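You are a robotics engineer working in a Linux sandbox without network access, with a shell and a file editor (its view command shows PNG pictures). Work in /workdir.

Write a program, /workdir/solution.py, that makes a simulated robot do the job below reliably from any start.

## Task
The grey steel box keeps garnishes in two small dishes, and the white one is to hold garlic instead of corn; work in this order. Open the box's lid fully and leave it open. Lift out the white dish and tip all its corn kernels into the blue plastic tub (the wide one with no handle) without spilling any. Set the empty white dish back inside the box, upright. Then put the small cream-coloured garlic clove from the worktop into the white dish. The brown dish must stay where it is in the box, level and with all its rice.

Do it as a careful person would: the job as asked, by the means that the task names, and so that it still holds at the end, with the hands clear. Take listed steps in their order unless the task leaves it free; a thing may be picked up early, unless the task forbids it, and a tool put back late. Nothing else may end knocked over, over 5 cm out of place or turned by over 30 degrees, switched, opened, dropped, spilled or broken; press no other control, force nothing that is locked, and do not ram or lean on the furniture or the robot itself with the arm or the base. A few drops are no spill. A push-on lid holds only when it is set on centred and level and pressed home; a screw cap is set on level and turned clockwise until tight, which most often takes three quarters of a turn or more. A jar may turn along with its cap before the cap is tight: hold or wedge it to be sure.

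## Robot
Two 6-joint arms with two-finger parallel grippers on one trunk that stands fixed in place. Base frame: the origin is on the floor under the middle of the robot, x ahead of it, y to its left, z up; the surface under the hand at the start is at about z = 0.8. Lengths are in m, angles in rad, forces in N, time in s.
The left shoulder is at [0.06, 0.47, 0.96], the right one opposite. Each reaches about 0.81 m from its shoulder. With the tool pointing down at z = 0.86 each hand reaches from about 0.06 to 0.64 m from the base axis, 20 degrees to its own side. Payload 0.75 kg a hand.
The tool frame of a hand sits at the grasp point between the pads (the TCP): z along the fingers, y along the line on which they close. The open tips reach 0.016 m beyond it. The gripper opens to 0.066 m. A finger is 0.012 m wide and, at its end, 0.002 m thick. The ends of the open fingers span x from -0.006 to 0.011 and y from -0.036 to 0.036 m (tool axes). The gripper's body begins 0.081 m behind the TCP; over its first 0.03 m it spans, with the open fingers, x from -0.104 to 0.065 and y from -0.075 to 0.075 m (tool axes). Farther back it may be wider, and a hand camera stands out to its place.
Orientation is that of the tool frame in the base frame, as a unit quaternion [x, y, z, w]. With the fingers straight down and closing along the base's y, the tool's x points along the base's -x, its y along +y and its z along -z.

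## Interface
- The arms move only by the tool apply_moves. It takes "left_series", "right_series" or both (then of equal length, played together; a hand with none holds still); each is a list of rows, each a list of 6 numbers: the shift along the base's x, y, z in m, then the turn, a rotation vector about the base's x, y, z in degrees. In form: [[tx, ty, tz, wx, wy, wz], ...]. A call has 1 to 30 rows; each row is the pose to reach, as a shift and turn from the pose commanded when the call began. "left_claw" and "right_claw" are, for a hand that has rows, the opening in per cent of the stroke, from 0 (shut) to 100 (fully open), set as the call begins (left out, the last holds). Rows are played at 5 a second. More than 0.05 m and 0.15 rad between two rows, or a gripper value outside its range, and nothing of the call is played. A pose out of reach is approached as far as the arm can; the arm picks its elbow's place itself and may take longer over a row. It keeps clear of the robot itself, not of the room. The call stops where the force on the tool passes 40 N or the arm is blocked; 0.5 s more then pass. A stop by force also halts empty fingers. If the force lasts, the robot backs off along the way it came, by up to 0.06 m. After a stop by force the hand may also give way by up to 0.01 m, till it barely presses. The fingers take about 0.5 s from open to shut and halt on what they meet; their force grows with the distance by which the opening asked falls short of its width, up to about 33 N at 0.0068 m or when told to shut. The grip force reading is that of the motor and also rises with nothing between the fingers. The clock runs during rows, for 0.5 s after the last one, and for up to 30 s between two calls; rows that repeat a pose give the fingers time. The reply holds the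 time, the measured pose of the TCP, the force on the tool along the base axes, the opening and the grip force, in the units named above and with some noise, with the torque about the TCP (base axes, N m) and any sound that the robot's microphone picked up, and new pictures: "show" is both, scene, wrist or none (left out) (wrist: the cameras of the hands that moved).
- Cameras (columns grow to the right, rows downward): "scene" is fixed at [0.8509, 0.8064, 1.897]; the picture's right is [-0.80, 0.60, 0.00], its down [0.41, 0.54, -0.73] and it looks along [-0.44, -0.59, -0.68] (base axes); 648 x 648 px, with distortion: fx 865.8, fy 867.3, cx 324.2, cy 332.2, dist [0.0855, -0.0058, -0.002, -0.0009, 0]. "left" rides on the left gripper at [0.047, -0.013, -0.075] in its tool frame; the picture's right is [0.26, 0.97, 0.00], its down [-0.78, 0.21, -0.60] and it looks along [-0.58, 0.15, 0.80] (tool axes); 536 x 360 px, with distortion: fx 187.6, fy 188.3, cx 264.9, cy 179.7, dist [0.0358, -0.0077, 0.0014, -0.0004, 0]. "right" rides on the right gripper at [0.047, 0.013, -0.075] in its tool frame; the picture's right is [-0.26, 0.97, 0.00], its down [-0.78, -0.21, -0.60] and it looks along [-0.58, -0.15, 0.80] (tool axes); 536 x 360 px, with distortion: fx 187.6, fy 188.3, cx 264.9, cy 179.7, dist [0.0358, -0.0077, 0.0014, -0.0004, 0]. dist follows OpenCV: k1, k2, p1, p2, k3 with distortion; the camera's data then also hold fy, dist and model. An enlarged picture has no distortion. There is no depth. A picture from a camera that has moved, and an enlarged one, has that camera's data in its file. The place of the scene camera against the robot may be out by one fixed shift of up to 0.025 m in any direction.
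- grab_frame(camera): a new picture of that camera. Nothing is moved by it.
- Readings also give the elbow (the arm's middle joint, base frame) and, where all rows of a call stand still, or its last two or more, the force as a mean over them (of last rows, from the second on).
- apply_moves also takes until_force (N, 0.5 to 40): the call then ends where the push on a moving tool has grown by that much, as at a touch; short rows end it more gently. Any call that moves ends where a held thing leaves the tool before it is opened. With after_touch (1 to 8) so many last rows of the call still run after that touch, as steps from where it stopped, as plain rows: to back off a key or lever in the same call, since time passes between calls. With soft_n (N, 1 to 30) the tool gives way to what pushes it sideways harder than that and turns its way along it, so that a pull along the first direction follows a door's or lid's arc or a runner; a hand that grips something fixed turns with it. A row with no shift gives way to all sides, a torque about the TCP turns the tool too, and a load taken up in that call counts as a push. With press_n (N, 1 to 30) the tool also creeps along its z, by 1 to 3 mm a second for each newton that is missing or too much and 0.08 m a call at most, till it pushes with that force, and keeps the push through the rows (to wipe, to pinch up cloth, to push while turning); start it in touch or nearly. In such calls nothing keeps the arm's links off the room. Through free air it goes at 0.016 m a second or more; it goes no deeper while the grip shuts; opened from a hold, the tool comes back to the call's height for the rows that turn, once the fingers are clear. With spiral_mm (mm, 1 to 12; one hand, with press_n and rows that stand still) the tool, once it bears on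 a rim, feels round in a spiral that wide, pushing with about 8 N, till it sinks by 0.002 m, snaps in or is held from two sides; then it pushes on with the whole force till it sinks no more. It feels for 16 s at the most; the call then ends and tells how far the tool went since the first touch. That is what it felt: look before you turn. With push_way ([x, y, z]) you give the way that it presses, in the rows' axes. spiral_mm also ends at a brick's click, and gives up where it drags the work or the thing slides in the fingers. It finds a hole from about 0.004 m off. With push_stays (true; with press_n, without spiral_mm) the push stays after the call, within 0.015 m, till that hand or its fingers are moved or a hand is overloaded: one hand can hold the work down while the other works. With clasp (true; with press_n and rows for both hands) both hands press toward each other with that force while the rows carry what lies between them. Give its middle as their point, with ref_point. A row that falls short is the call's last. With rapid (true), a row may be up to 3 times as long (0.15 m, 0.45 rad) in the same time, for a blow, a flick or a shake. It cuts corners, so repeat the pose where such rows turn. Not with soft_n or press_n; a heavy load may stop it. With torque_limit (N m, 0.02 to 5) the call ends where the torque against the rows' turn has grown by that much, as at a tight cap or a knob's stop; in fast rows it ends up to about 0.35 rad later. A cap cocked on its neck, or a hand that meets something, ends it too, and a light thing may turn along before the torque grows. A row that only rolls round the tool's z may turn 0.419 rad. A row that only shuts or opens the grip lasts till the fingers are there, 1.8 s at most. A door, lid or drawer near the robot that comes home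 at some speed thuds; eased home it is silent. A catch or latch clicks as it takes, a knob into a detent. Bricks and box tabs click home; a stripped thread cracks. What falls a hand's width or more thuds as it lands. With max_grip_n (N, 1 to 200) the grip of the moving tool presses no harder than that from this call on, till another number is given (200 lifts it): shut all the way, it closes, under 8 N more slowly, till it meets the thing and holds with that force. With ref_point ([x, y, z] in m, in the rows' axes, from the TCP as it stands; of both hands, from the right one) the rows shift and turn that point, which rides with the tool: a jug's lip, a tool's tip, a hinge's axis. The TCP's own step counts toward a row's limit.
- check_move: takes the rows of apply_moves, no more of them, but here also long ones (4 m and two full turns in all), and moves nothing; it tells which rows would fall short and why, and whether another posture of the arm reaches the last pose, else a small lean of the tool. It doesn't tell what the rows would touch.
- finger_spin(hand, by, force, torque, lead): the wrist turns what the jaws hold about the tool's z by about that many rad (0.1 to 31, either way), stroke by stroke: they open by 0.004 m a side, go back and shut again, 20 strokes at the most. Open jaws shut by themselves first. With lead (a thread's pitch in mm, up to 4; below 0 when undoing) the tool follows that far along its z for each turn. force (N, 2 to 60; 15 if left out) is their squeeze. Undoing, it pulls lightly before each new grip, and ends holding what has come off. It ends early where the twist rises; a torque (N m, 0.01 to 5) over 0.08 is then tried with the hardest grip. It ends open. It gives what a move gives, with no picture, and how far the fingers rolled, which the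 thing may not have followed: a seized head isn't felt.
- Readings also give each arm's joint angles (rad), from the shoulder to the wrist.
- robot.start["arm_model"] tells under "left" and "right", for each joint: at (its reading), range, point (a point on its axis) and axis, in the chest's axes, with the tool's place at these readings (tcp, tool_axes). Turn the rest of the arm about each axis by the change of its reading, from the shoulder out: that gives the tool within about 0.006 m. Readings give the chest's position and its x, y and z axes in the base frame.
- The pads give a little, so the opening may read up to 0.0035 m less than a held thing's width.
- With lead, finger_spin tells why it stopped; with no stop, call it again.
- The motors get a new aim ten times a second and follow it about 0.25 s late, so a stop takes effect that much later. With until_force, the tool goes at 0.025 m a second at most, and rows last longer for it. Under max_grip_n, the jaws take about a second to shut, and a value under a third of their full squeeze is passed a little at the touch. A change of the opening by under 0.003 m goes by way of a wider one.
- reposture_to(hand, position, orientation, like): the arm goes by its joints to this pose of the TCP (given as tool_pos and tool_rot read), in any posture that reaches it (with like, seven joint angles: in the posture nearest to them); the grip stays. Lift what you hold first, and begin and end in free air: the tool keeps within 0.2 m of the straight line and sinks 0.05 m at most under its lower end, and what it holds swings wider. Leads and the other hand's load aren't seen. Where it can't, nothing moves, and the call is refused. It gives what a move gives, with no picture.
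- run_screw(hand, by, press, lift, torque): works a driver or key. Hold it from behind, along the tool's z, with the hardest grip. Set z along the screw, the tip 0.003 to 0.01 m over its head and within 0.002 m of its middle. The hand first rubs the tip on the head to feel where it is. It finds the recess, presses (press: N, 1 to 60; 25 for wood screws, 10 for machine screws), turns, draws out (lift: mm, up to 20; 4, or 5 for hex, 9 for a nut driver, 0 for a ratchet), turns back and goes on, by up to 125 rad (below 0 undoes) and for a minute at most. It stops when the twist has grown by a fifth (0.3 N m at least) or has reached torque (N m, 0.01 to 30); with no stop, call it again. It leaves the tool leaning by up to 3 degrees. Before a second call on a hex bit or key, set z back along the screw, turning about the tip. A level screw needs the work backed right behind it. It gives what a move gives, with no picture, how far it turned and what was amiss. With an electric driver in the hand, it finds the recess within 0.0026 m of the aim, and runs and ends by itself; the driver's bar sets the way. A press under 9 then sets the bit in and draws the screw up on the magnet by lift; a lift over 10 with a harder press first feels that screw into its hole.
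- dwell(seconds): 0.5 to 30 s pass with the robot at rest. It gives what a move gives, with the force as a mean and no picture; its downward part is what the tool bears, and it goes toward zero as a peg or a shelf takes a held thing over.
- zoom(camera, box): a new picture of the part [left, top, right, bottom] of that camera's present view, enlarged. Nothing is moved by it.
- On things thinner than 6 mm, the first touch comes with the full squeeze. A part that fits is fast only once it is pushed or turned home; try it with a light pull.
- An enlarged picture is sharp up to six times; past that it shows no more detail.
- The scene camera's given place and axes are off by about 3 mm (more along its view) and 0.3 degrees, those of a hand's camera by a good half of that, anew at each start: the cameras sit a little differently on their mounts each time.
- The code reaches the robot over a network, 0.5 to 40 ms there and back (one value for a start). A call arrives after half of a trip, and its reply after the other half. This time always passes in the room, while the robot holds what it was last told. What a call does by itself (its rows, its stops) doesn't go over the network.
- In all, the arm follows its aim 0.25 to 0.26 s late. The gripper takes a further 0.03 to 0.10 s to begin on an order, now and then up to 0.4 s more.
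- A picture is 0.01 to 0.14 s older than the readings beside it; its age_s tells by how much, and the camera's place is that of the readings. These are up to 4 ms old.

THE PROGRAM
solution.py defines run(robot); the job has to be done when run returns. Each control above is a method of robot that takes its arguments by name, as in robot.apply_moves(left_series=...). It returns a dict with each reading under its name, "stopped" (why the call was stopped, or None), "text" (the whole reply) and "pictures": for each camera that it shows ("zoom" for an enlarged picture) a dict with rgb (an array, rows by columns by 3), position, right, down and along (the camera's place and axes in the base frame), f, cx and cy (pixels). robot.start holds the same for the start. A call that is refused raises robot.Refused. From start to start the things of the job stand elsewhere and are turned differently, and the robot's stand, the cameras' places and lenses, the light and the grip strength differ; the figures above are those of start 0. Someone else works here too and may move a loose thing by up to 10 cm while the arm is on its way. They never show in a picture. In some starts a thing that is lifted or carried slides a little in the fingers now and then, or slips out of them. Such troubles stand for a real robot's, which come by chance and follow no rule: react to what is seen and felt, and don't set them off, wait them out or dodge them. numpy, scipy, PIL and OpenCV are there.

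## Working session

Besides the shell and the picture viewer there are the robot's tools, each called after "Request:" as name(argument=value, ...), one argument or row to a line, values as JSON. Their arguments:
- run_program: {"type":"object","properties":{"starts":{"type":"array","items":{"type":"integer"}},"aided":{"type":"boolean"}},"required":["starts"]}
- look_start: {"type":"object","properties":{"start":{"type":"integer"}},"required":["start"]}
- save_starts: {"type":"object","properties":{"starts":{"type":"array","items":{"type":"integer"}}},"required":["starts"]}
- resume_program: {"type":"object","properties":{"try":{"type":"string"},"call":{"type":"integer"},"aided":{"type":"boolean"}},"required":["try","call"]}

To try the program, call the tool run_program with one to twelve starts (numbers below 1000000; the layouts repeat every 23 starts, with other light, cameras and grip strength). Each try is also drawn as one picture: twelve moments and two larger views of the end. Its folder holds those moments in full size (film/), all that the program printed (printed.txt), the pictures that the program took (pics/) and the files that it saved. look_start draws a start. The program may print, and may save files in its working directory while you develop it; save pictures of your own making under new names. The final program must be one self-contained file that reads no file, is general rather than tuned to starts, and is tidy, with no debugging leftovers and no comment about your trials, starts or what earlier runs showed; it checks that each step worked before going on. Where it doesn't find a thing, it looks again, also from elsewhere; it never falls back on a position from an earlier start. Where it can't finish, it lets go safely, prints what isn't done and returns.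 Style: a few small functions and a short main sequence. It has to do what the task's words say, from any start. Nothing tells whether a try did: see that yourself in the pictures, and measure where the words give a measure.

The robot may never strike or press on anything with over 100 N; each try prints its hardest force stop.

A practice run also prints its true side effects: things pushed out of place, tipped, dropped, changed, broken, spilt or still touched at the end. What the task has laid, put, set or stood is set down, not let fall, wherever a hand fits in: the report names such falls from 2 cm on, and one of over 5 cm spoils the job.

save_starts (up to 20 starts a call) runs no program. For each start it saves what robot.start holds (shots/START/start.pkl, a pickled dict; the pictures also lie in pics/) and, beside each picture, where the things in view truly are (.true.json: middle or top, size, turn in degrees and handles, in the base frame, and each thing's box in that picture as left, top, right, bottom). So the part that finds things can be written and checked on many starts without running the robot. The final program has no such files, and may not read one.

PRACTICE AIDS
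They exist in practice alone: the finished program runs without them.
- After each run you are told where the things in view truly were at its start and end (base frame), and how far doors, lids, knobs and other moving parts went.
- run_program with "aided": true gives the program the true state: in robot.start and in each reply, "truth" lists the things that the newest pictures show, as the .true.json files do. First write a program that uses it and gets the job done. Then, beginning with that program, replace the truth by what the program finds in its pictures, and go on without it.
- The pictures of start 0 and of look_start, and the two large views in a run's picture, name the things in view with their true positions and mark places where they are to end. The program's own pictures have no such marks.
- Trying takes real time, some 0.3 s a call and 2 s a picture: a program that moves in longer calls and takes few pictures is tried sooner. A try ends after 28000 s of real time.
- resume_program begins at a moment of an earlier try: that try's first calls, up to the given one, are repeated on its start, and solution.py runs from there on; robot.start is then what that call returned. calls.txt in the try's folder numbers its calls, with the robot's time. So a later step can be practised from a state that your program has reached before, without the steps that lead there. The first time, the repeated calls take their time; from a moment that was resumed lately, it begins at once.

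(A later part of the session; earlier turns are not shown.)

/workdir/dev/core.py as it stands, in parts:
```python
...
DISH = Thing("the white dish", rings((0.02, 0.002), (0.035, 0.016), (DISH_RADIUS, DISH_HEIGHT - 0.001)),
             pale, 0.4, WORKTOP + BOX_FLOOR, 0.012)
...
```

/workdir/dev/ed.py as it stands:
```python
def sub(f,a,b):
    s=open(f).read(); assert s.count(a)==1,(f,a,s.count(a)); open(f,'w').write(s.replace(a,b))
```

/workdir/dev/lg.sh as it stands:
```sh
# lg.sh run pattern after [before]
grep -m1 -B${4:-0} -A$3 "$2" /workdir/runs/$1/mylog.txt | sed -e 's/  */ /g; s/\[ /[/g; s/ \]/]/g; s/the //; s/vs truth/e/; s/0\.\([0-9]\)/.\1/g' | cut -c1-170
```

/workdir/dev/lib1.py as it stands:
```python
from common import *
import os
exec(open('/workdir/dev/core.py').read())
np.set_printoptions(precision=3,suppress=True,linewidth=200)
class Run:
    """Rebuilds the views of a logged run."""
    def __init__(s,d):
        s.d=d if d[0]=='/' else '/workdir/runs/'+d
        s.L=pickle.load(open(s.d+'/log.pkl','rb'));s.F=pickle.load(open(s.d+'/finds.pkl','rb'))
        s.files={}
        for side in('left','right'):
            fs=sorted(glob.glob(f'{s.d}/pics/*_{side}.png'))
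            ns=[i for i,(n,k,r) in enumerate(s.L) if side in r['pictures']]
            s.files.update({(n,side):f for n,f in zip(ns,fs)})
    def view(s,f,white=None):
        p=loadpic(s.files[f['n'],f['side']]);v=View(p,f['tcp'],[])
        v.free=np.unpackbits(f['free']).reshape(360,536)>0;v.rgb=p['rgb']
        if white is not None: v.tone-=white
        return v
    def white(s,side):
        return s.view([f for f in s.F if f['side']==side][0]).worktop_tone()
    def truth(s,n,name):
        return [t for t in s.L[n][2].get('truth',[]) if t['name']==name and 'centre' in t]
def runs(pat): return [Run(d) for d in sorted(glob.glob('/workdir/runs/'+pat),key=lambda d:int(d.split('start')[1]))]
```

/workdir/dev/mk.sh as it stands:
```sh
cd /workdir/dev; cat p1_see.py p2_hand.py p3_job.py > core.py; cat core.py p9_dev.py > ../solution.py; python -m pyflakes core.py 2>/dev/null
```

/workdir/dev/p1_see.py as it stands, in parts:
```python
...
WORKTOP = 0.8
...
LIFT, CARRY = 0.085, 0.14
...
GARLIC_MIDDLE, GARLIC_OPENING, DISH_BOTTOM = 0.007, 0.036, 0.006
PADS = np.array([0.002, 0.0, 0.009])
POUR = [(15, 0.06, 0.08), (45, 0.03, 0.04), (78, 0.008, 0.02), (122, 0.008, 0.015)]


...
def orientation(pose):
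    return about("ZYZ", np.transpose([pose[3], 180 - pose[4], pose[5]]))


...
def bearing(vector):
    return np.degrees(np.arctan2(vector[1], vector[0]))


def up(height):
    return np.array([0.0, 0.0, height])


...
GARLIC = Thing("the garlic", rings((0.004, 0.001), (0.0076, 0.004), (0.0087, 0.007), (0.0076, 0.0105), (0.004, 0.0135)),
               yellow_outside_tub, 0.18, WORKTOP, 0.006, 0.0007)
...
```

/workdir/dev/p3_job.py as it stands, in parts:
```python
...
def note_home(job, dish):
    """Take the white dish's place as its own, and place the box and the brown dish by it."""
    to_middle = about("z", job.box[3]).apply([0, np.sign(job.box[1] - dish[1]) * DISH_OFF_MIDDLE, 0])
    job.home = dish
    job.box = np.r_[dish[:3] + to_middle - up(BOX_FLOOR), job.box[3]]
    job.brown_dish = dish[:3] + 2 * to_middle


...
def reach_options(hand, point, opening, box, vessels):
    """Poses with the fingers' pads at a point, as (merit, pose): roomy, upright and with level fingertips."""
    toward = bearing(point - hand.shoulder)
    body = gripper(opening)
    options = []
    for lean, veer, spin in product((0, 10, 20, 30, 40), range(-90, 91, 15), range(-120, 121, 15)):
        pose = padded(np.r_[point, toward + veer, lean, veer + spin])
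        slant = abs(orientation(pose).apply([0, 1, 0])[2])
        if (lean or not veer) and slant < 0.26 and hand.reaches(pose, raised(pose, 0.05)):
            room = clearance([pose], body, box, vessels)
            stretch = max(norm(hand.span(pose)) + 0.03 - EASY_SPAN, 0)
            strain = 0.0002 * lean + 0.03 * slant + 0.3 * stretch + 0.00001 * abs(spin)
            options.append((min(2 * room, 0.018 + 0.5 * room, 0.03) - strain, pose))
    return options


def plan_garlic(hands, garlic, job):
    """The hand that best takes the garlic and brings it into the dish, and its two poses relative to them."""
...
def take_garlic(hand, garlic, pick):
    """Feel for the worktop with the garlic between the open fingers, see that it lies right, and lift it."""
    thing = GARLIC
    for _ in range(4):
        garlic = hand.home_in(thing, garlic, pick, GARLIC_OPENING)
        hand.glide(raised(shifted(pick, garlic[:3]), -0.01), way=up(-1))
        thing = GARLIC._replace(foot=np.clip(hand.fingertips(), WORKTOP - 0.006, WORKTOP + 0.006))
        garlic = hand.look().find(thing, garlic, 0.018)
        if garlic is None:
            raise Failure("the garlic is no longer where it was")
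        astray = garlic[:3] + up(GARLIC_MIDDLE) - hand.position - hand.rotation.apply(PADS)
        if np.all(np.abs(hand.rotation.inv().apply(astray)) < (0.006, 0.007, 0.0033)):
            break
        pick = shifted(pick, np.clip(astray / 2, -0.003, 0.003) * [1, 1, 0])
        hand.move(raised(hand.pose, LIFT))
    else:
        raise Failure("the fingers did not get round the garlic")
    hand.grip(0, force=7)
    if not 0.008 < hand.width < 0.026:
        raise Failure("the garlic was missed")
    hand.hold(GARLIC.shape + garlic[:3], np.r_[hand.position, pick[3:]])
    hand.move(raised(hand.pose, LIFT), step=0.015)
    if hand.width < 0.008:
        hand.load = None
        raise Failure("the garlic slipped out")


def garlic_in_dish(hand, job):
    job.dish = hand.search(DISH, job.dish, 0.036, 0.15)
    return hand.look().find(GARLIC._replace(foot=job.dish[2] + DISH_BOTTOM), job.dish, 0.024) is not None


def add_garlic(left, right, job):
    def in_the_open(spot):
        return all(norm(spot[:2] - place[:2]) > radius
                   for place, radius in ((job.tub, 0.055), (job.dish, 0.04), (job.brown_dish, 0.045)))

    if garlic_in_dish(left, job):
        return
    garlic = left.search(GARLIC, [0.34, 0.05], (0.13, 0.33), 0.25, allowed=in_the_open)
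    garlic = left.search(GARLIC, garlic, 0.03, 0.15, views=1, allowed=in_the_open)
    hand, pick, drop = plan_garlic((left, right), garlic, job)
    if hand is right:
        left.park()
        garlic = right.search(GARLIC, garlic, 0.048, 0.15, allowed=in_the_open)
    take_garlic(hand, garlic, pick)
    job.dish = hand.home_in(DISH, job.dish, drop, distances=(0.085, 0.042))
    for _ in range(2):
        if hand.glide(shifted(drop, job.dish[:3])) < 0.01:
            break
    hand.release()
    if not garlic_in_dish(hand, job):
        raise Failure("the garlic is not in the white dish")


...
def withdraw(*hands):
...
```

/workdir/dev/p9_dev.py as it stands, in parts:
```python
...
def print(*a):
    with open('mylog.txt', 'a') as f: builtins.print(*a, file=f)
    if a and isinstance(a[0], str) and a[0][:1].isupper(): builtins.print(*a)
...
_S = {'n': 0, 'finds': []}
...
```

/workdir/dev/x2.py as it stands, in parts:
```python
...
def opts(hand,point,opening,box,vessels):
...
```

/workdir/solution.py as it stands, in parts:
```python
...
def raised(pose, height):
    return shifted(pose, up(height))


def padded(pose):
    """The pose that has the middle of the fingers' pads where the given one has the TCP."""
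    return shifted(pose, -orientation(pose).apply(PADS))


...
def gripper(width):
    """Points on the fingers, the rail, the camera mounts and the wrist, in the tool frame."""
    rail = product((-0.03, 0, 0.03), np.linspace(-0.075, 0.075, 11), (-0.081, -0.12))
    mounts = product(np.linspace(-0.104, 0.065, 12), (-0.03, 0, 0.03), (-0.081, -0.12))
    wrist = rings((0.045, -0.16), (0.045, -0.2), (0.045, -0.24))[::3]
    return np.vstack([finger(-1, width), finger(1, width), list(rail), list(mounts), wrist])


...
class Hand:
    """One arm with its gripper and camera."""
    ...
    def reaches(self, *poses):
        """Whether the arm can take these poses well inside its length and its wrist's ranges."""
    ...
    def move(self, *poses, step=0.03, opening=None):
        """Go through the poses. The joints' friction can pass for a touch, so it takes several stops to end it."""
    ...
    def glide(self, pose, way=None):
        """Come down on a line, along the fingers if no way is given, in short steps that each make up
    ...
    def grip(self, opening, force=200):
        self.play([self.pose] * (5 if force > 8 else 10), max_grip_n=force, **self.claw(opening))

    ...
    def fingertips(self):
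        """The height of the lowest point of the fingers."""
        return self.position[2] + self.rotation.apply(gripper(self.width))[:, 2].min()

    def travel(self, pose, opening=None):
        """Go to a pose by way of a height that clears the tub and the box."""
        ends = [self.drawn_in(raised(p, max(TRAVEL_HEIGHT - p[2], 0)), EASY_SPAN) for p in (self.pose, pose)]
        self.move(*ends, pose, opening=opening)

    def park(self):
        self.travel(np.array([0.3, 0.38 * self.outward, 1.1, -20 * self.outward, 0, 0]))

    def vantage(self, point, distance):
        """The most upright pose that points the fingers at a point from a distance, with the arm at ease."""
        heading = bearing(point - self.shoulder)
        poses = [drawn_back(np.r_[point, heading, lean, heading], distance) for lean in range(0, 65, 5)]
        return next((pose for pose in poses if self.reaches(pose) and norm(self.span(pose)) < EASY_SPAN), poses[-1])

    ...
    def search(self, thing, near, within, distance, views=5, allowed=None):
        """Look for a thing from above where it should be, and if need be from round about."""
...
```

```bash
cd /workdir/dev; cat > x3.py <<'E'
import pickle,numpy as np,sys
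R=pickle.load(open('x2.pkl','rb'))
def best(o,sl,vmax,smax,see):
    b=None
    for h,a in zip('LR',o):
        m=(a[:,5]<sl)&(abs(a[:,3])<=vmax)&(abs(a[:,4])<=smax)&(a[:,1]>see);a=a[m]
        if len(a):
            r=a[:,0];me=np.minimum(np.minimum(2*r,.018+.5*r),.03)-.0002*a[:,2]-.03*a[:,5]-.3*a[:,6]-1e-5*abs(a[:,4]);k=me.argmax()
            if b is None or me[k]>b[0]: b=(me[k],h,a[k])
    return '   none              ' if b is None else '%s r%3.0f s%3.0f l%2d v%4d s%4d sl%2.0f'%(b[1],b[2][0]*1e3,b[2][1]*1e3,*b[2][2:5],b[2][5]*100)
bx=eval(sys.argv[1]);z=float(sys.argv[2])
for (box,p),o in R:
    if box==bx and p[2]==z: print('%4.0f %4.0f'%((p[0]-box[0])*1e3,(p[1]-box[1])*1e3),'|',best(o,.26,90,120,-1),'|',best(o,.1,90,120,0.003),'|',best(o,.1,180,150,0.003))
E
python x3.py '(.43,-.07)' .807; echo; python x3.py '(.48,-.12)' .811
```

```text
-140  -90 | R r 21 s 50 l 0 v   0 s  45 sl 0 | R r 21 s 50 l 0 v   0 s  45 sl 0 | R r 21 s 50 l 0 v   0 s  45 sl 0
-140  -40 | R r 18 s 29 l20 v -30 s  30 sl 0 | R r 18 s 29 l20 v -30 s  30 sl 0 | R r 18 s 29 l20 v -30 s  30 sl 0
-140   30 | L r 22 s 22 l20 v  30 s -30 sl 0 | L r 22 s 22 l20 v  30 s -30 sl 0 | L r 22 s 22 l20 v  30 s -30 sl 0
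-140   60 | L r 24 s 47 l20 v  30 s -30 sl 0 | L r 24 s 47 l20 v  30 s -30 sl 0 | L r 24 s 47 l20 v  30 s -30 sl 0
-140  100 | L r 27 s 50 l 0 v   0 s -60 sl 0 | L r 27 s 50 l 0 v   0 s -60 sl 0 | L r 27 s 50 l 0 v   0 s -60 sl 0
-140  135 | L r 26 s 51 l 0 v   0 s -30 sl 0 | L r 26 s 51 l 0 v   0 s -30 sl 0 | L r 26 s 51 l 0 v   0 s -30 sl 0
-115  -90 | R r 12 s 25 l30 v -45 s  45 sl 0 | R r 12 s 25 l30 v -45 s  45 sl 0 | R r 12 s 25 l30 v -45 s  45 sl 0
-115  -40 | R r -2 s 11 l20 v -30 s  30 sl 0 | R r -2 s 11 l20 v -30 s  30 sl 0 | R r -2 s 11 l20 v -30 s  30 sl 0
-115   30 | L r  0 s 13 l40 v  15 s -15 sl 0 | L r  0 s 13 l40 v  15 s -15 sl 0 | L r  0 s 13 l40 v  15 s -15 sl 0
-115   60 | R r 11 s 25 l10 v -75 s  60 sl 4 | R r 11 s 25 l10 v -75 s  60 sl 4 | R r 11 s 25 l10 v -75 s  60 sl 4
-115  100 | L r 17 s 25 l20 v  60 s -60 sl 0 | L r 17 s 25 l20 v  60 s -60 sl 0 | L r 17 s 25 l20 v  60 s -60 sl 0
-115  135 | L r 21 s 27 l10 v  30 s -30 sl 0 | L r 21 s 27 l10 v  30 s -30 sl 0 | L r 21 s 27 l10 v  30 s -30 sl 0
-100  -90 | R r  1 s 10 l20 v -45 s  45 sl 0 | R r  1 s 10 l20 v -45 s  45 sl 0 | R r  1 s 10 l20 v -45 s  45 sl 0
-100  -40 | R r -6 s -4 l20 v -60 s  60 sl 0 |    none               |    none              
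-100   30 | R r-12 s 10 l 0 v   0 s  60 sl 0 | R r-12 s 10 l 0 v   0 s  60 sl 0 | R r-12 s 10 l 0 v   0 s  60 sl 0
-100   60 | R r  2 s 10 l20 v -60 s  60 sl 0 | R r  2 s 10 l20 v -60 s  60 sl 0 | R r  2 s 10 l20 v -60 s  60 sl 0
-100  100 | L r  1 s 10 l20 v  60 s -60 sl 0 | L r  1 s 10 l20 v  60 s -60 sl 0 | L r  1 s 10 l20 v  60 s -60 sl 0
-100  135 | L r 12 s 14 l10 v  15 s -15 sl 0 | L r 12 s 14 l10 v  15 s -15 sl 0 | L r 12 s 14 l10 v  15 s -15 sl 0
 -60  135 | L r -1 s 10 l20 v -30 s  30 sl 0 | L r -1 s 10 l20 v -30 s  30 sl 0 | L r -1 s 10 l20 v -30 s  30 sl 0
 -60  150 | L r 15 s 25 l20 v -45 s  45 sl 0 | L r 15 s 25 l20 v -45 s  45 sl 0 | L r 15 s 25 l20 v -45 s  45 sl 0
 -60  180 | L r 26 s 55 l 0 v   0 s  30 sl 0 | L r 26 s 55 l 0 v   0 s  30 sl 0 | L r 26 s 55 l 0 v   0 s  30 sl 0
   0  135 | L r  1 s 10 l20 v -45 s  45 sl 0 | L r  1 s 10 l20 v -45 s  45 sl 0 | L r  1 s 10 l20 v -45 s  45 sl 0
   0  150 | L r 13 s 25 l20 v -45 s  45 sl 0 | L r 13 s 25 l20 v -45 s  45 sl 0 | L r 13 s 25 l20 v -45 s  45 sl 0
   0  180 | L r 26 s 55 l20 v -15 s  15 sl 0 | L r 26 s 55 l20 v -15 s  15 sl 0 | L r 26 s 55 l20 v -15 s  15 sl 0

 -78 -110 | R r -8 s-12 l20 v   0 s   0 sl 0 | R r-23 s  9 l 0 v   0 s 120 sl 0 | R r-15 s  9 l20 v  30 s 150 sl 0
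 -78  -60 | R r -6 s  1 l20 v  90 s  45 sl24 | R r-15 s  9 l10 v  90 s-120 sl 9 | R r -1 s  7 l20 v 135 s  45 sl 0
 -78  -25 | R r -3 s  1 l20 v  90 s  45 sl24 | R r-12 s  9 l40 v  90 s -90 sl 0 | R r  0 s  7 l20 v 135 s  45 sl 0
 -78    0 | R r -1 s  1 l20 v  90 s  45 sl24 | R r-12 s  9 l40 v  90 s -90 sl 0 | R r  1 s  6 l20 v 120 s  45 sl 9
 -78   25 | R r -1 s  2 l20 v  90 s  45 sl24 | R r-15 s  9 l 0 v   0 s-120 sl 0 | R r  0 s  6 l20 v 120 s  45 sl 9
 -78   60 | R r -2 s  2 l20 v  90 s  45 sl24 | R r-14 s  9 l 0 v   0 s-120 sl 0 | R r -1 s  6 l20 v 120 s  45 sl 9
 -78  110 | L r -7 s-12 l20 v  15 s -15 sl 0 | R r -8 s  5 l20 v -75 s -90 sl 9 | L r-12 s  8 l20 v  30 s 150 sl 0
 -69 -110 | R r-13 s-14 l20 v  15 s -15 sl 0 | R r-17 s 12 l 0 v   0 s 120 sl 0 | R r-10 s 12 l30 v-165 s -15 sl 0
 -69  -60 | R r -2 s  4 l10 v  90 s  45 sl12 | R r -9 s  7 l10 v  90 s  60 sl 9 | R r  1 s  7 l10 v 135 s  45 sl 0
 -69  -25 | R r  0 s  4 l10 v  90 s  45 sl12 | R r -4 s 11 l40 v  90 s -90 sl 0 | R r  3 s  7 l10 v 135 s  45 sl 0
 -69    0 | R r  2 s  4 l10 v  90 s  45 sl12 | R r -3 s 18 l40 v  90 s -90 sl 0 | R r  5 s  6 l10 v 135 s  45 sl 0
 -69   25 | R r  7 s 10 l20 v  90 s  45 sl24 | R r -5 s  6 l10 v  90 s  60 sl 9 | R r  4 s  6 l10 v 120 s  45 sl 4
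 -69   60 | R r  6 s 10 l20 v  90 s  45 sl24 | R r -4 s 18 l10 v  90 s-120 sl 9 | R r  2 s  5 l10 v 105 s  45 sl 9
 -69  110 | L r-11 s-14 l20 v   0 s   0 sl 0 | R r-11 s 12 l40 v  60 s -60 sl 0 | R r-11 s 12 l40 v  60 s -60 sl 0
 -55 -110 | R r-10 s -5 l 0 v   0 s -60 sl 0 | R r-10 s 12 l 0 v   0 s 120 sl 0 | R r -2 s  9 l20 v-150 s -45 sl 9
 -55  -60 | R r -0 s  7 l 0 v   0 s  30 sl 0 | R r -0 s  7 l 0 v   0 s  30 sl 0 | R r -0 s  7 l 0 v   0 s  30 sl 0
 -55  -25 | R r  3 s 18 l10 v  90 s  60 sl 9 | R r  3 s 18 l10 v  90 s  60 sl 9 | R r  2 s 19 l10 v 120 s  60 sl 0
 -55    0 | R r  6 s  8 l 0 v   0 s  45 sl 0 | R r  6 s  8 l 0 v   0 s  45 sl 0 | R r  6 s  8 l 0 v   0 s  45 sl 0
 -55   25 | R r  4 s 12 l10 v  75 s  30 sl17 | R r -0 s  6 l 0 v   0 s  30 sl 0 | R r -0 s  6 l 0 v   0 s  30 sl 0
 -55   60 | R r  3 s  3 l10 v  15 s  45 sl15 | R r  0 s  7 l 0 v   0 s  45 sl 0 | R r -1 s 32 l10 v -45 s-135 sl 0
 -55  110 | R r -6 s 12 l30 v  45 s -45 sl 0 | R r -6 s 12 l30 v  45 s -45 sl 0 | R r -6 s 12 l30 v  45 s -45 sl 0
 -30 -110 | R r -4 s -1 l10 v -90 s -60 sl 9 | R r -4 s 12 l10 v -90 s 120 sl 9 | R r -4 s 12 l10 v-120 s 120 sl 0
 -30  -25 | R r -4 s 32 l10 v -90 s  90 sl 0 | R r -4 s 32 l10 v -90 s  90 sl 0 | R r -4 s 32 l10 v -90 s  90 sl 0
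 -30    0 | R r  1 s 57 l10 v  60 s -60 sl 0 | R r  1 s 57 l10 v  60 s -60 sl 0 | R r  1 s 57 l10 v  60 s -60 sl 0
 -30   25 | R r -3 s  9 l20 v   0 s   0 sl 0 | R r -3 s  9 l20 v   0 s   0 sl 0 | R r -3 s  9 l20 v   0 s   0 sl 0
 -30  110 | R r -3 s 12 l20 v  15 s -45 sl17 | R r -5 s 12 l20 v  30 s -45 sl 9 | R r -5 s 12 l20 v  30 s -45 sl 9
  30 -110 | R r -5 s  7 l20 v -90 s -75 sl 9 | R r -5 s  7 l20 v -90 s -75 sl 9 | R r -5 s  7 l20 v -90 s -75 sl 9
  30  -25 | R r -9 s 44 l20 v  15 s -15 sl 0 | R r -9 s 44 l20 v  15 s -15 sl 0 | R r -9 s 44 l20 v  15 s -15 sl 0
  30    0 | R r -1 s 57 l20 v  15 s -30 sl 9 | R r -1 s 57 l20 v  15 s -30 sl 9 | R r -1 s 57 l20 v  15 s -30 sl 9
  30   25 | R r -5 s 53 l10 v   0 s -90 sl17 | R r -7 s 56 l10 v -60 s -90 sl 9 | R r -7 s 56 l10 v -60 s -90 sl 9
  30  110 | R r -6 s 12 l30 v  15 s -15 sl 0 | R r -6 s 12 l30 v  15 s -15 sl 0 | R r -6 s 12 l30 v  15 s -15 sl 0
  55 -110 | R r -9 s 12 l40 v -75 s  75 sl 0 | R r -9 s 12 l40 v -75 s  75 sl 0 | R r -9 s 12 l40 v -75 s  75 sl 0
  55  -60 | R r -8 s 32 l20 v -60 s-120 sl 0 | R r -8 s 32 l20 v -60 s-120 sl 0 | R r -5 s 29 l20 v -30 s-150 sl 0
  55  -25 | R r -7 s 32 l30 v   0 s -15 sl13 | R r -9 s 32 l40 v -15 s  15 sl 0 | R r -4 s 28 l20 v -45 s-150 sl 9
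  55    0 | R r  2 s 32 l30 v -45 s-105 sl25 | R r -3 s 32 l40 v  15 s -15 sl 0 | R r  1 s 28 l20 v -30 s-150 sl 0
  55   25 | R r -0 s 32 l20 v -30 s-120 sl17 | R r  0 s 32 l20 v -45 s-120 sl 9 | R r  0 s 32 l20 v -45 s-120 sl 9
  55   60 | R r-11 s 32 l40 v -30 s  30 sl 0 | R r-11 s 32 l40 v -30 s  30 sl 0 | R r -5 s 24 l20 v -15 s-150 sl 9
  55  110 | R r -9 s 12 l40 v   0 s   0 sl 0 | R r -9 s 12 l40 v   0 s   0 sl 0 | R r -9 s 12 l40 v   0 s   0 sl 0
  75 -110 | R r-12 s 12 l40 v -60 s-120 sl 0 | R r-12 s 12 l40 v -60 s-120 sl 0 | R r-12 s 12 l40 v -60 s-120 sl 0
  75  -60 | R r -6 s 12 l30 v -45 s-120 sl13 | R r -8 s 12 l30 v -60 s-120 sl 0 | R r  3 s 12 l30 v -30 s-150 sl 0
  75  -25 | R r -7 s 12 l30 v -45 s-120 sl13 | R r -7 s 12 l30 v -60 s-120 sl 0 | R r  2 s 12 l30 v -30 s-150 sl 0
  75    0 | R r -4 s 12 l30 v -30 s-120 sl25 | R r -6 s 12 l40 v -60 s-120 sl 0 | R r  1 s 12 l30 v -30 s-150 sl 0
  75   25 | R r -3 s 12 l30 v -30 s-120 sl25 | R r -5 s 12 l40 v -60 s-120 sl 0 | R r -2 s 12 l30 v -30 s-150 sl 0
  75   60 | R r -2 s 12 l30 v -30 s-120 sl25 | R r-13 s 12 l40 v -30 s  30 sl 0 | R r -0 s 12 l30 v -30 s-150 sl 0
  75  110 | R r-15 s 12 l40 v   0 s -15 sl17 | R r-20 s 12 l40 v -15 s  15 sl 0 | R r-20 s 12 l40 v -15 s  15 sl 0
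```

```bash
cd /workdir/dev; cat > x4.py <<'E'
from x2 import *
def b(a,sl):
    a=a[(a[:,5]<sl)&(abs(a[:,4])<=120)]
    if not len(a): return 'none'
    r=a[:,0];me=np.minimum(np.minimum(2*r,.018+.5*r),.03)-.0002*a[:,2]-.03*a[:,5]-.3*a[:,6]-1e-5*abs(a[:,4]);k=me.argmax()
    return 'm%4.0f r%3.0f s%3.0f l%2d v%4d s%4d sl%2.0f'%(me[k]*1e3,a[k,0]*1e3,a[k,1]*1e3,*a[k,2:5],a[k,5]*100)
for box in[(.43,-.02),(.43,-.07),(.43,-.12),(.43,-.17),(.48,-.12)]:
    box=np.r_[box,.8,0]
    for h in H:
        a=opts(h,box[:3]+[0,.058,.017],.026,box,[(DISH,box+[0,-.058,.004,0])])
        print(box[:2],h.side[0],b(a,.26),'|',b(a,.1))
E
python x4.py
```

```text
[ 0.43 -0.02] l m  21 r 15 s 23 l20 v  45 s -45 sl 0 | m  21 r 15 s 23 l20 v  45 s -45 sl 0
[ 0.43 -0.02] r m  18 r 16 s 41 l30 v  15 s -15 sl 0 | m  18 r 16 s 41 l30 v  15 s -15 sl 0
[ 0.43 -0.07] l m  13 r 15 s 15 l20 v -30 s  30 sl 0 | m  13 r 15 s 15 l20 v -30 s  30 sl 0
[ 0.43 -0.07] r m  25 r 22 s 43 l20 v  15 s -15 sl 0 | m  25 r 22 s 43 l20 v  15 s -15 sl 0
[ 0.43 -0.12] l m -16 r -2 s 11 l30 v   0 s   0 sl 0 | m -16 r -2 s 11 l30 v   0 s   0 sl 0
[ 0.43 -0.12] r m  25 r 23 s 44 l10 v -15 s -15 sl 9 | m  25 r 23 s 44 l10 v -15 s -15 sl 9
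[ 0.43 -0.17] l m -56 r-13 s  4 l40 v  30 s -45 sl17 | m -57 r-20 s -2 l40 v   0 s   0 sl 0
[ 0.43 -0.17] r m  27 r 21 s 50 l 0 v   0 s-120 sl 0 | m  27 r 21 s 50 l 0 v   0 s-120 sl 0
[ 0.48 -0.12] l m -25 r -2 s 11 l30 v   0 s   0 sl 0 | m -25 r -2 s 11 l30 v   0 s   0 sl 0
[ 0.48 -0.12] r m  22 r 15 s 31 l20 v   0 s   0 sl 0 | m  22 r 15 s 31 l20 v   0 s   0 sl 0
```

```bash
cd /workdir/dev; python - <<'E'
from ed import sub
sub('p3_job.py','''    """Poses with the fingers' pads at a point, as (merit, pose): roomy, upright and with level fingertips."""
    toward = bearing(point - hand.shoulder)
    body = gripper(opening)
    options = []
    for lean, veer, spin in product((0, 10, 20, 30, 40), range(-90, 91, 15), range(-120, 121, 15)):
        pose = padded(np.r_[point, toward + veer, lean, veer + spin])
        slant = abs(orientation(pose).apply([0, 1, 0])[2])
        if (lean or not veer) and slant < 0.26 and hand.reaches(pose, raised(pose, 0.05)):
''','''    """Poses with level fingertips round a point in the camera's sight, as (merit, pose): roomy and upright is best."""
    toward = bearing(point - hand.shoulder)
    body = np.vstack([gripper(opening), LINE_OF_SIGHT])
    options = []
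    for lean, veer, spin in product((0, 10, 20, 30, 40), range(-180, 180, 15), range(-120, 121, 15)):
        pose = padded(np.r_[point, toward + veer, lean, veer + spin])
        slant = abs(orientation(pose).apply([0, 1, 0])[2])
        if (lean or not veer) and slant < 0.1 and hand.reaches(pose, raised(pose, 0.05)):
''')
sub('p1_see.py','''PADS = np.array([0.002, 0.0, 0.009])
''','''PADS = np.array([0.002, 0.0, 0.009])
LINE_OF_SIGHT = np.linspace([0.047, 0.0, -0.075], [0.008, 0.0, 0.009], 10)
''')
sub('p3_job.py','''def add_garlic(left, right, job):
    def in_the_open(spot):
        return all(norm(spot[:2] - place[:2]) > radius
                   for place, radius in ((job.tub, 0.055), (job.dish, 0.04), (job.brown_dish, 0.045)))

    if garlic_in_dish(left, job):
        return
    garlic = left.search(GARLIC, [0.34, 0.05], (0.13, 0.33), 0.25, allowed=in_the_open)
    garlic = left.search(GARLIC, garlic, 0.03, 0.15, views=1, allowed=in_the_open)
    hand, pick, drop = plan_garlic((left, right), garlic, job)
    if hand is right:
        left.park()
        garlic = right.search(GARLIC, garlic, 0.048, 0.15, allowed=in_the_open)
''','''def clear_of_vessels(job, offset=0):
    """A test for places outside the tub and the dishes, for a hand that reads places off by the offset."""
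    vessels = (job.tub + offset, 0.055), (job.dish + offset, 0.04), (job.brown_dish + offset, 0.045)
    return lambda spot: all(norm(spot[:2] - place[:2]) > radius for place, radius in vessels)


def find_garlic(left, right, job):
    """The garlic's place as the left hand reads it. Should it have fallen into the box, the right hand sees it best."""
    with suppress(Failure):
        garlic = left.search(GARLIC, [0.34, 0.05], (0.13, 0.33), 0.25, allowed=clear_of_vessels(job))
        return left.search(GARLIC, garlic, 0.03, 0.15, views=1, allowed=clear_of_vessels(job))
    left.park()
    offset = right.search(DISH, job.dish, 0.048, 0.2) - job.dish
    garlic = right.search(GARLIC, job.box + offset, (0.1, 0.13), 0.2, allowed=clear_of_vessels(job, offset))
    right.park()
    return garlic - offset


def add_garlic(left, right, job):
    if garlic_in_dish(left, job):
        return
    garlic = find_garlic(left, right, job)
    hand, pick, drop = plan_garlic((left, right), garlic, job)
    if hand is right:
        left.park()
        garlic = right.search(GARLIC, garlic, 0.048, 0.15, allowed=clear_of_vessels(job))
''')
sub('p3_job.py','''    job.brown_dish = dish[:3] + 2 * to_middle
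''','''    job.brown_dish = dish + np.r_[2 * to_middle, 0]
''')
sub('p3_job.py','WORKTOP - 0.006, WORKTOP + 0.006))','WORKTOP - 0.006, WORKTOP + 0.008))')
E
grep -n brown_dish p3_job.py
cat > p8_box.py <<'E'

# practice: let the garlic go low over the box floor, and fetch it again
def _truth(robot, name):
    return [np.array(t['centre']) for _, _, q in robot.log for t in q.get('truth') or [] if t['name'] == name and 'centre' in t][-1]
def _run(robot):
    hands = left, right = Hand(robot, 'left'), Hand(robot, 'right'); job = SimpleNamespace(pinch_room=0.011); withdraw(*hands)
    for step in (open_lid, empty_dish):
        for _ in range(5):
            try: step(*hands, job); break
            except Failure as f: print('Trouble', f); withdraw(*hands)
    rng = np.random.default_rng(int(job.tub[0]*1e5)); done = fails = 0
    while done < 5 and fails < 4:
        rel = None
        try:
            if garlic_in_dish(left, job): print('In dish'); break
            garlic = find_garlic(left, right, job)
            rel = ((_truth(robot, 'garlic clove') - _truth(robot, 'cash box'))[:2]*1000).round(); est = ((garlic - job.box)[:2]*1000).round()
            hand, pick, drop = plan_garlic(hands, garlic, job)
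            if hand is right:
                left.park(); garlic = right.search(GARLIC, garlic, 0.048, 0.15, allowed=clear_of_vessels(job))
            n = _S['n']; take_garlic(hand, garlic, pick)
            if done: print('Got', rel, 'est', est, hand.side[0], pick[3:].round(), _S['n']-n, 'calls')
            done += 1; fails = 0
            dish = hand.search(DISH, job.dish, .048, .12)
            spot = job.box[:3] + (dish - job.dish)[:3] + [rng.uniform(-.075, -.05), rng.uniform(-.04, .09), 0]
            p = hand.vantage(np.r_[spot[:2], .86], 0.); hand.travel(raised(p, .06)); hand.glide(p, way=up(-1)); hand.grip(.03); hand.load = None
            hand.move(raised(hand.pose, LIFT)); withdraw(*hands)
        except Failure as f:
            fails += 1; print('No', rel if rel is not None else ((_truth(robot, 'garlic clove') - _truth(robot, 'cash box'))[:2]*1000).round(), f, _S['n']); withdraw(*hands)
E
sh mk.sh; cat p8_box.py >> ../solution.py
```

```text
58:    job.brown_dish = dish + np.r_[2 * to_middle, 0]
99:            room = clearance([pose], body, job.box, [(DISH, job.brown_dish)] + ([] if in_tub else [(TUB, job.tub)]))
245:    vessels = [(TUB, job.tub), (DISH, job.brown_dish), (DISH, job.dish)]
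291:    vessels = (job.tub + offset, 0.055), (job.dish + offset, 0.04), (job.brown_dish + offset, 0.045)
341:    dishes = [DISH.shape + place[:3] for place in (job.home, job.brown_dish)]
```

Request:
run_program(
  starts=[267,271,265,261],
  aided=true,
)

```text
start 267: the program ran to its end; ended at 617 s after 474 calls; force stops 0; side effects: none; picture: runs/055_start267/film.png
truly, at the start (base frame, m): cash box lid middle [0.479, -0.12, 0.873], turned to -0.0 degrees (shut 0.0, open 100.0); plastic tub middle [0.414, 0.251, 0.845], turned 60.0 degrees; garlic clove middle [0.34, 0.011, 0.807], turned 62.0 degrees; cash box hook middle [0.381, -0.131, 0.834], turned to 80.0 degrees (shut 0.0, open 80.0); cash box middle [0.48, -0.12, 0.832], turned -90.0 degrees
truly, at the end (base frame, m): cash box lid middle [0.647, -0.111, 0.953], turned to 100.0 degrees (shut 0.0, open 100.0); dip dish middle [0.522, -0.114, 0.819], turned -63.0 degrees; plastic tub middle [0.414, 0.251, 0.845], turned 60.0 degrees; cash box top [0.548, -0.165, 0.804], turned -62.0 degrees; garlic clove middle [0.517, -0.21, 0.811], turned -49.0 degrees; dip dish middle [0.593, -0.218, 0.819], turned -65.0 degrees; cash box hook middle [0.465, -0.221, 0.834], turned to 80.0 degrees (shut 0.0, open 80.0); plastic cup middle [0.62, -0.45, 0.854], turned -90.0 degrees; cash box middle [0.548, -0.165, 0.832], turned -62.0 degrees
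truly, parts that move: cash box lid turns from 0 (shut) to 100 (open) degrees: -0 at the start, -0 to 100 on the way, 100 at the end; cash box hook turns from 0 (shut) to 80 (open) degrees: 80 at the start, 80 to 80 on the way, 80 at the end; press lever turns from -14 (shut) to 115 (open) degrees: 115 at the start, 115 to 115 on the way, 115 at the end; press plate turns from 0 (shut) to 105 (open) degrees: 105 at the start, 105 to 105 on the way, 105 at the end; kitchen scale tare button slides from 0 (shut) to 2 (open) mm: -0 at the start, -0 to -0 on the way, -0 at the end
No [-143.  133.] the garlic is no longer where it was 118
Got [-72. -14.] est [-72.  -7.] r [179.  20. 180.] 22 calls
No [-48. -30.] the fingers did not get round the garlic 354
No [-51. -27.] the fingers did not get round the garlic 446
No [-31. -45.] the white dish was not found 460
No [-31. -45.] the white dish was not found 472

start 271: the program ran to its end; ended at 591 s after 408 calls; force stops 0; side effects: spilled 9 ml or g; spilled 9 ml, and the words allow no drop; spare tub was pushed out of place; something was spilt; picture: runs/055_start271/film.png
truly, at the start (base frame, m): cash box lid middle [0.429, -0.07, 0.873], turned to -0.0 degrees (shut 0.0, open 100.0); plastic tub middle [0.339, 0.264, 0.845], turned 45.0 degrees; garlic clove middle [0.275, 0.055, 0.807], turned -106.0 degrees; cash box hook middle [0.331, -0.081, 0.834], turned to 80.0 degrees (shut 0.0, open 80.0); cash box middle [0.43, -0.07, 0.832], turned -90.0 degrees; press plate middle [0.647, 0.265, 0.933], turned to 105.0 degrees (shut 0.0, open 105.0); press lever middle [0.65, -0.05, 0.997], turned to 115.0 degrees (shut -14.0, open 115.0)
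truly, at the end (base frame, m): cash box lid middle [0.531, -0.076, 0.953], turned to 100.0 degrees (shut 0.0, open 100.0); dip dish middle [0.418, -0.011, 0.819], turned -56.0 degrees; plastic tub middle [0.296, 0.318, 0.845], turned 46.0 degrees; cash box top [0.417, -0.075, 0.804], turned -91.0 degrees; garlic clove middle [0.244, -0.005, 0.806], turned -37.0 degrees; dip dish middle [0.417, -0.135, 0.819], turned -91.0 degrees; plastic cup middle [0.57, -0.4, 0.854], turned -90.0 degrees; cash box hook middle [0.318, -0.085, 0.834], turned to 80.0 degrees (shut 0.0, open 80.0); press plate middle [0.647, 0.265, 0.933], turned to 105.0 degrees (shut 0.0, open 105.0); enamel mug middle [0.57, -0.54, 0.84], turned -70.0 degrees; cash box middle [0.417, -0.075, 0.832], turned -91.0 degrees; kitchen scale middle [0.63, 0.47, 0.809], turned -90.0 degrees
truly, parts that move: cash box lid turns from 0 (shut) to 100 (open) degrees: -0 at the start, -0 to 100 on the way, 100 at the end; cash box hook turns from 0 (shut) to 80 (open) degrees: 80 at the start, 80 to 80 on the way, 80 at the end; press plate turns from 0 (shut) to 105 (open) degrees: 105 at the start, 105 to 105 on the way, 105 at the end; press lever turns from -14 (shut) to 115 (open) degrees: 115 at the start, 115 to 115 on the way, 115 at the end; kitchen scale tare button slides from 0 (shut) to 2 (open) mm: -0 at the start, -0 to -0 on the way, -0 at the end
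Trouble what the left hand held slipped out
Got [-67.   3.] est [-67.   9.] r [174.  10.   0.] 27 calls
Got [-58.  -7.] est [-58.  -7.] r [  52.    0. -120.] 27 calls
Got [-63.  72.] est [-68.  68.] r [147.  10. -30.] 26 calls
Got [-78.   7.] est [-87.  10.] r [175.  20.   0.] 24 calls
No [-78.   7.] what the right hand held slipped out 405

start 265: the program ran to its end; ended at 738 s after 541 calls; force stops 1, the hardest at 40 N; side effects: none; picture: runs/055_start265/film.png
truly, at the start (base frame, m): cash box lid middle [0.429, -0.17, 0.873], turned to -0.0 degrees (shut 0.0, open 100.0); plastic tub middle [0.374, 0.176, 0.845], turned -26.0 degrees; garlic clove middle [0.32, 0.0, 0.807], turned 30.0 degrees; cash box hook middle [0.331, -0.181, 0.834], turned to 80.0 degrees (shut 0.0, open 80.0); cash box middle [0.43, -0.17, 0.832], turned -90.0 degrees; press lever middle [0.65, -0.15, 0.997], turned to 115.0 degrees (shut -14.0, open 115.0); press plate middle [0.647, 0.165, 0.933], turned to 105.0 degrees (shut 0.0, open 105.0)
truly, at the end (base frame, m): cash box lid middle [0.456, -0.119, 0.953], turned to 100.0 degrees (shut 0.0, open 100.0); dip dish middle [0.356, -0.122, 0.819], turned -79.0 degrees; plastic tub middle [0.374, 0.176, 0.845], turned -26.0 degrees; cash box top [0.349, -0.158, 0.804], turned -70.0 degrees; garlic clove middle [0.266, -0.069, 0.812], turned -88.0 degrees; dip dish middle [0.371, -0.216, 0.819], turned -71.0 degrees; cash box hook middle [0.26, -0.203, 0.834], turned to 80.0 degrees (shut 0.0, open 80.0); cash box middle [0.349, -0.158, 0.832], turned -70.0 degrees; plastic cup middle [0.57, -0.5, 0.854], turned -90.0 degrees; kitchen scale tare button middle [0.544, 0.315, 0.819], slid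 to -0.0 (shut 0.0, open 0.002); press lever middle [0.65, -0.15, 0.997], turned to 115.0 degrees (shut -14.0, open 115.0); kitchen scale middle [0.63, 0.37, 0.809], turned -90.0 degrees; press plate middle [0.647, 0.165, 0.933], turned to 105.0 degrees (shut 0.0, open 105.0)
truly, parts that move: cash box lid turns from 0 (shut) to 100 (open) degrees: -0 at the start, -0 to 100 on the way, 100 at the end; cash box hook turns from 0 (shut) to 80 (open) degrees: 80 at the start, 80 to 80 on the way, 80 at the end; press lever turns from -14 (shut) to 115 (open) degrees: 115 at the start, 115 to 115 on the way, 115 at the end; press plate turns from 0 (shut) to 105 (open) degrees: 105 at the start, 105 to 105 on the way, 105 at the end; kitchen scale tare button slides from 0 (shut) to 2 (open) mm: -0 at the start, -0 to -0 on the way, -0 at the end
Got [-64.  -1.] est [-65.  11.] r [195.  20. 180.] 27 calls
Got [-38.  71.] est [-33.  94.] r [ 49.   0. -60.] 100 calls
No [-38.  71.] what the right hand held slipped out 328
No [-54. 108.] the garlic is no longer where it was 365
No [-54. 108.] the garlic is no longer where it was 402
No [-54. 108.] the garlic is no longer where it was 539

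start 261: the program ran to its end; ended at 501 s after 392 calls; force stops 0; side effects: none; picture: runs/055_start261/film.png
truly, at the start (base frame, m): cash box lid middle [0.429, -0.12, 0.873], turned to -0.0 degrees (shut 0.0, open 100.0); plastic tub middle [0.358, 0.152, 0.845], turned -93.0 degrees; garlic clove middle [0.252, 0.089, 0.807], turned 47.0 degrees; cash box hook middle [0.331, -0.131, 0.834], turned to 80.0 degrees (shut 0.0, open 80.0); cash box middle [0.43, -0.12, 0.832], turned -90.0 degrees; press lever middle [0.65, -0.1, 0.997], turned to 115.0 degrees (shut -14.0, open 115.0); press plate middle [0.647, 0.215, 0.933], turned to 105.0 degrees (shut 0.0, open 105.0)
truly, at the end (base frame, m): cash box lid middle [0.475, -0.102, 0.953], turned to 100.0 degrees (shut 0.0, open 100.0); dip dish middle [0.351, -0.073, 0.819], turned -70.0 degrees; plastic tub middle [0.36, 0.156, 0.845], turned -93.0 degrees; cash box top [0.364, -0.128, 0.804], turned -77.0 degrees; garlic clove middle [0.28, -0.083, 0.811], turned -35.0 degrees; dip dish middle [0.378, -0.188, 0.819], turned -77.0 degrees; cash box hook middle [0.27, -0.161, 0.834], turned to 80.0 degrees (shut 0.0, open 80.0); plastic cup middle [0.57, -0.45, 0.854], turned -90.0 degrees; cash box middle [0.364, -0.128, 0.832], turned -77.0 degrees; press plate middle [0.647, 0.215, 0.933], turned to 105.0 degrees (shut 0.0, open 105.0); enamel mug middle [0.57, -0.59, 0.84], turned -70.0 degrees; kitchen scale middle [0.63, 0.42, 0.809], turned -90.0 degrees
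truly, parts that move: cash box lid turns from 0 (shut) to 100 (open) degrees: -0 at the start, -0 to 100 on the way, 100 at the end; cash box hook turns from 0 (shut) to 80 (open) degrees: 80 at the start, 80 to 80 on the way, 80 at the end; press lever turns from -14 (shut) to 115 (open) degrees: 115 at the start, 115 to 115 on the way, 115 at the end; press plate turns from 0 (shut) to 105 (open) degrees: 105 at the start, 105 to 105 on the way, 105 at the end; kitchen scale tare button slides from 0 (shut) to 2 (open) mm: -0 at the start, -0 to -0 on the way, -0 at the end
No [-71.  62.] the garlic is no longer where it was 316
No [-84.  45.] the garlic was not found 342
No [-85.  46.] the garlic was not found 366
No [-84.  45.] the garlic was not found 390
```

```bash
cd /workdir; cp dev/core_050.py solution.py; sh dev/lg.sh 055_start271 "slipped" 8 12; python - <<'E'
import pickle,numpy as np
L=pickle.load(open('/workdir/runs/055_start271/log.pkl','rb'))
for i,(n,k,r) in enumerate(L[:85]):
    if 58<=i<=76:
        if 'left_tool_pos' in r: print(i,round(r['t'],1),len(k.get('left_series',[])),r['left_tool_pos'],r['left_grip_width'],r['left_gripper_force'],(r['stopped'] or '')[:70],[l for l in r['text'].split('\n') if 'heard' in l])
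        else: print(i,[(t['name'],t['centre'],t.get('tilt')) for t in r.get('truth',[]) if t['name'] in('plastic tub','dip dish')])
E
```

```text
best white dish 7.0 [-.039 .011 .033 -68.269 15. 37.731]
39 l t73 to [.3774 .013 .9264] [-68. 15. 38.] err [-.7 3. 4.4] F [2. -3. 6.] w .0215 
 see 40 l white dish [.4276 -.0156 .8105 1.8304] e [-3.4 .4 6.5] [.0, -.09, -.85]
47 l glide [.3839 .0076 .8918] err [.4 -.6 -1.] w .0215 [[-2,0,-1 -1,2,-4 0,1,-1 1,1,0 0,-1,2 1,-2,2 0,-1,-1]]
 see 48 l white dish [.4291 -.015 .8098 -.6103] e [-1.9 1. 5.8] [.0, -.21, -.97]
53 l glide [.3875 .0029 .8698] err [-.2 1.1 -1.7] w .0215 [[-2,0,2 -1,0,0 0,0,0 -1,2,-3 0,1,-2]]
 see 54 l white dish [.4301 -.0146 .8095 -.0738] e [-.9 1.4 5.5] [.0, -.19, -.97]
60 l glide [.3911 -.0035 .8425] err [.7 -.8 .8] w .0215 [[0,1,0 1,0,0 1,0,-1 0,0,1 0,-1,1 1,-1,1]]
61 l grip 0 w .0033 moved [.6 -1.9 1.8]
62 l t93 to [.3944 -.0101 .9829] [-68. 15. 38.] err [-2.2 2.9 -24.7] F [-5. 6. -9.] w .0028 
best tub 17.0 74.583
63 l t97 to [.362 .2439 .9842] [75. 0. 38.] err [8.4 -84.8 -8.5] F [-11. 10. -2.] w .0 stopped in row 15 (left hand): held thing left the tool; the commanded pose is now 
Trouble what left hand held slipped out
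64 l t100 to [.3 .38 1.1] [-20. 0. 0.] err [5.3 -6. -3.7] F [2. -2. -6.] w .0 
65 r t101 to [.3 -.38 1.1] [20. 0. 0.] err [-.4 -2.5 2.7] F [1. 1. 1.] w .0246 
66 l t103 to [.4 .22 1.11] [-36. 0. -36.] err [2.5 -4. -.6] F [-16. 12. -12.] w .0 
67 l grip .066 w .0658 moved [0. -.5 .3]
 see 68 l tub [.288 .3064 .7982 -.5845] e [-8. -11.6 -1.8] [.0, .7, .01]
69 l t109 to [.3944 .0219 .974] [-53. 20. -53.] err [2. -1.3 -.8] F [-7. 10. -0.] w .0658 
 see 70 l white dish None e None [.0, -.5, -.76]
71 l t113 to [.288 .3064 .983] [-36. 0. -36.] err [4.1 -6.9 -.8] F [11. -8. 0.] w .0658 
58 87.0 1 [0.3907, -0.0025, 0.848] 0.0215 0.1  []
59 87.8 1 [0.3912, -0.0035, 0.846] 0.0215 0.1  []
60 88.5 1 [0.3918, -0.0043, 0.8433] 0.0215 0.1  []
61 90.2 5 [0.3924, -0.0062, 0.8451] 0.0033 32.7  []
62 93.1 12 [0.3922, -0.0072, 0.9582] 0.0028 32.9  []
63 96.8 20 [0.3704, 0.1591, 0.9757] 0.0 22.6 stopped in row 15 (left hand): the held thing left the tool; the comma []
64 100.0 13 [0.3053, 0.374, 1.0963] 0.0 22.8  []
65 101.1 0 [0.3054, 0.3744, 1.0967] 0.0 23.1  []
66 103.4 9 [0.4025, 0.216, 1.1094] 0.0 22.2  []
67 105.3 5 [0.4025, 0.2155, 1.1097] 0.0658 0.1  []
68 [('dip dish', [0.384, 0.238, 0.815], 0), ('plastic tub', [0.296, 0.318, 0.845], 0), ('dip dish', [0.431, -0.131, 0.819], 0)]
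69 109.1 11 [0.3964, 0.0206, 0.9732] 0.0658 0.1  []
70 [('dip dish', [0.384, 0.238, 0.815], 0), ('plastic tub', [0.296, 0.318, 0.845], 0), ('dip dish', [0.431, -0.131, 0.819], 0)]
71 112.9 13 [0.2921, 0.2995, 0.9822] 0.0658 0.0  []
72 [('dip dish', [0.384, 0.238, 0.815], 0), ('plastic tub', [0.296, 0.318, 0.845], 0)]
73 115.1 8 [0.3181, 0.1428, 0.9798] 0.0658 0.0  []
74 [('dip dish', [0.384, 0.238, 0.815], 0), ('plastic tub', [0.296, 0.318, 0.845], 0), ('dip dish', [0.431, -0.131, 0.819], 0)]
75 [('dip dish', [0.384, 0.238, 0.815], 0), ('plastic tub', [0.296, 0.318, 0.845], 0), ('dip dish', [0.431, -0.131, 0.819], 0)]
76 122.2 22 [0.3305, 0.1937, 0.9409] 0.0337 0.1  []
```

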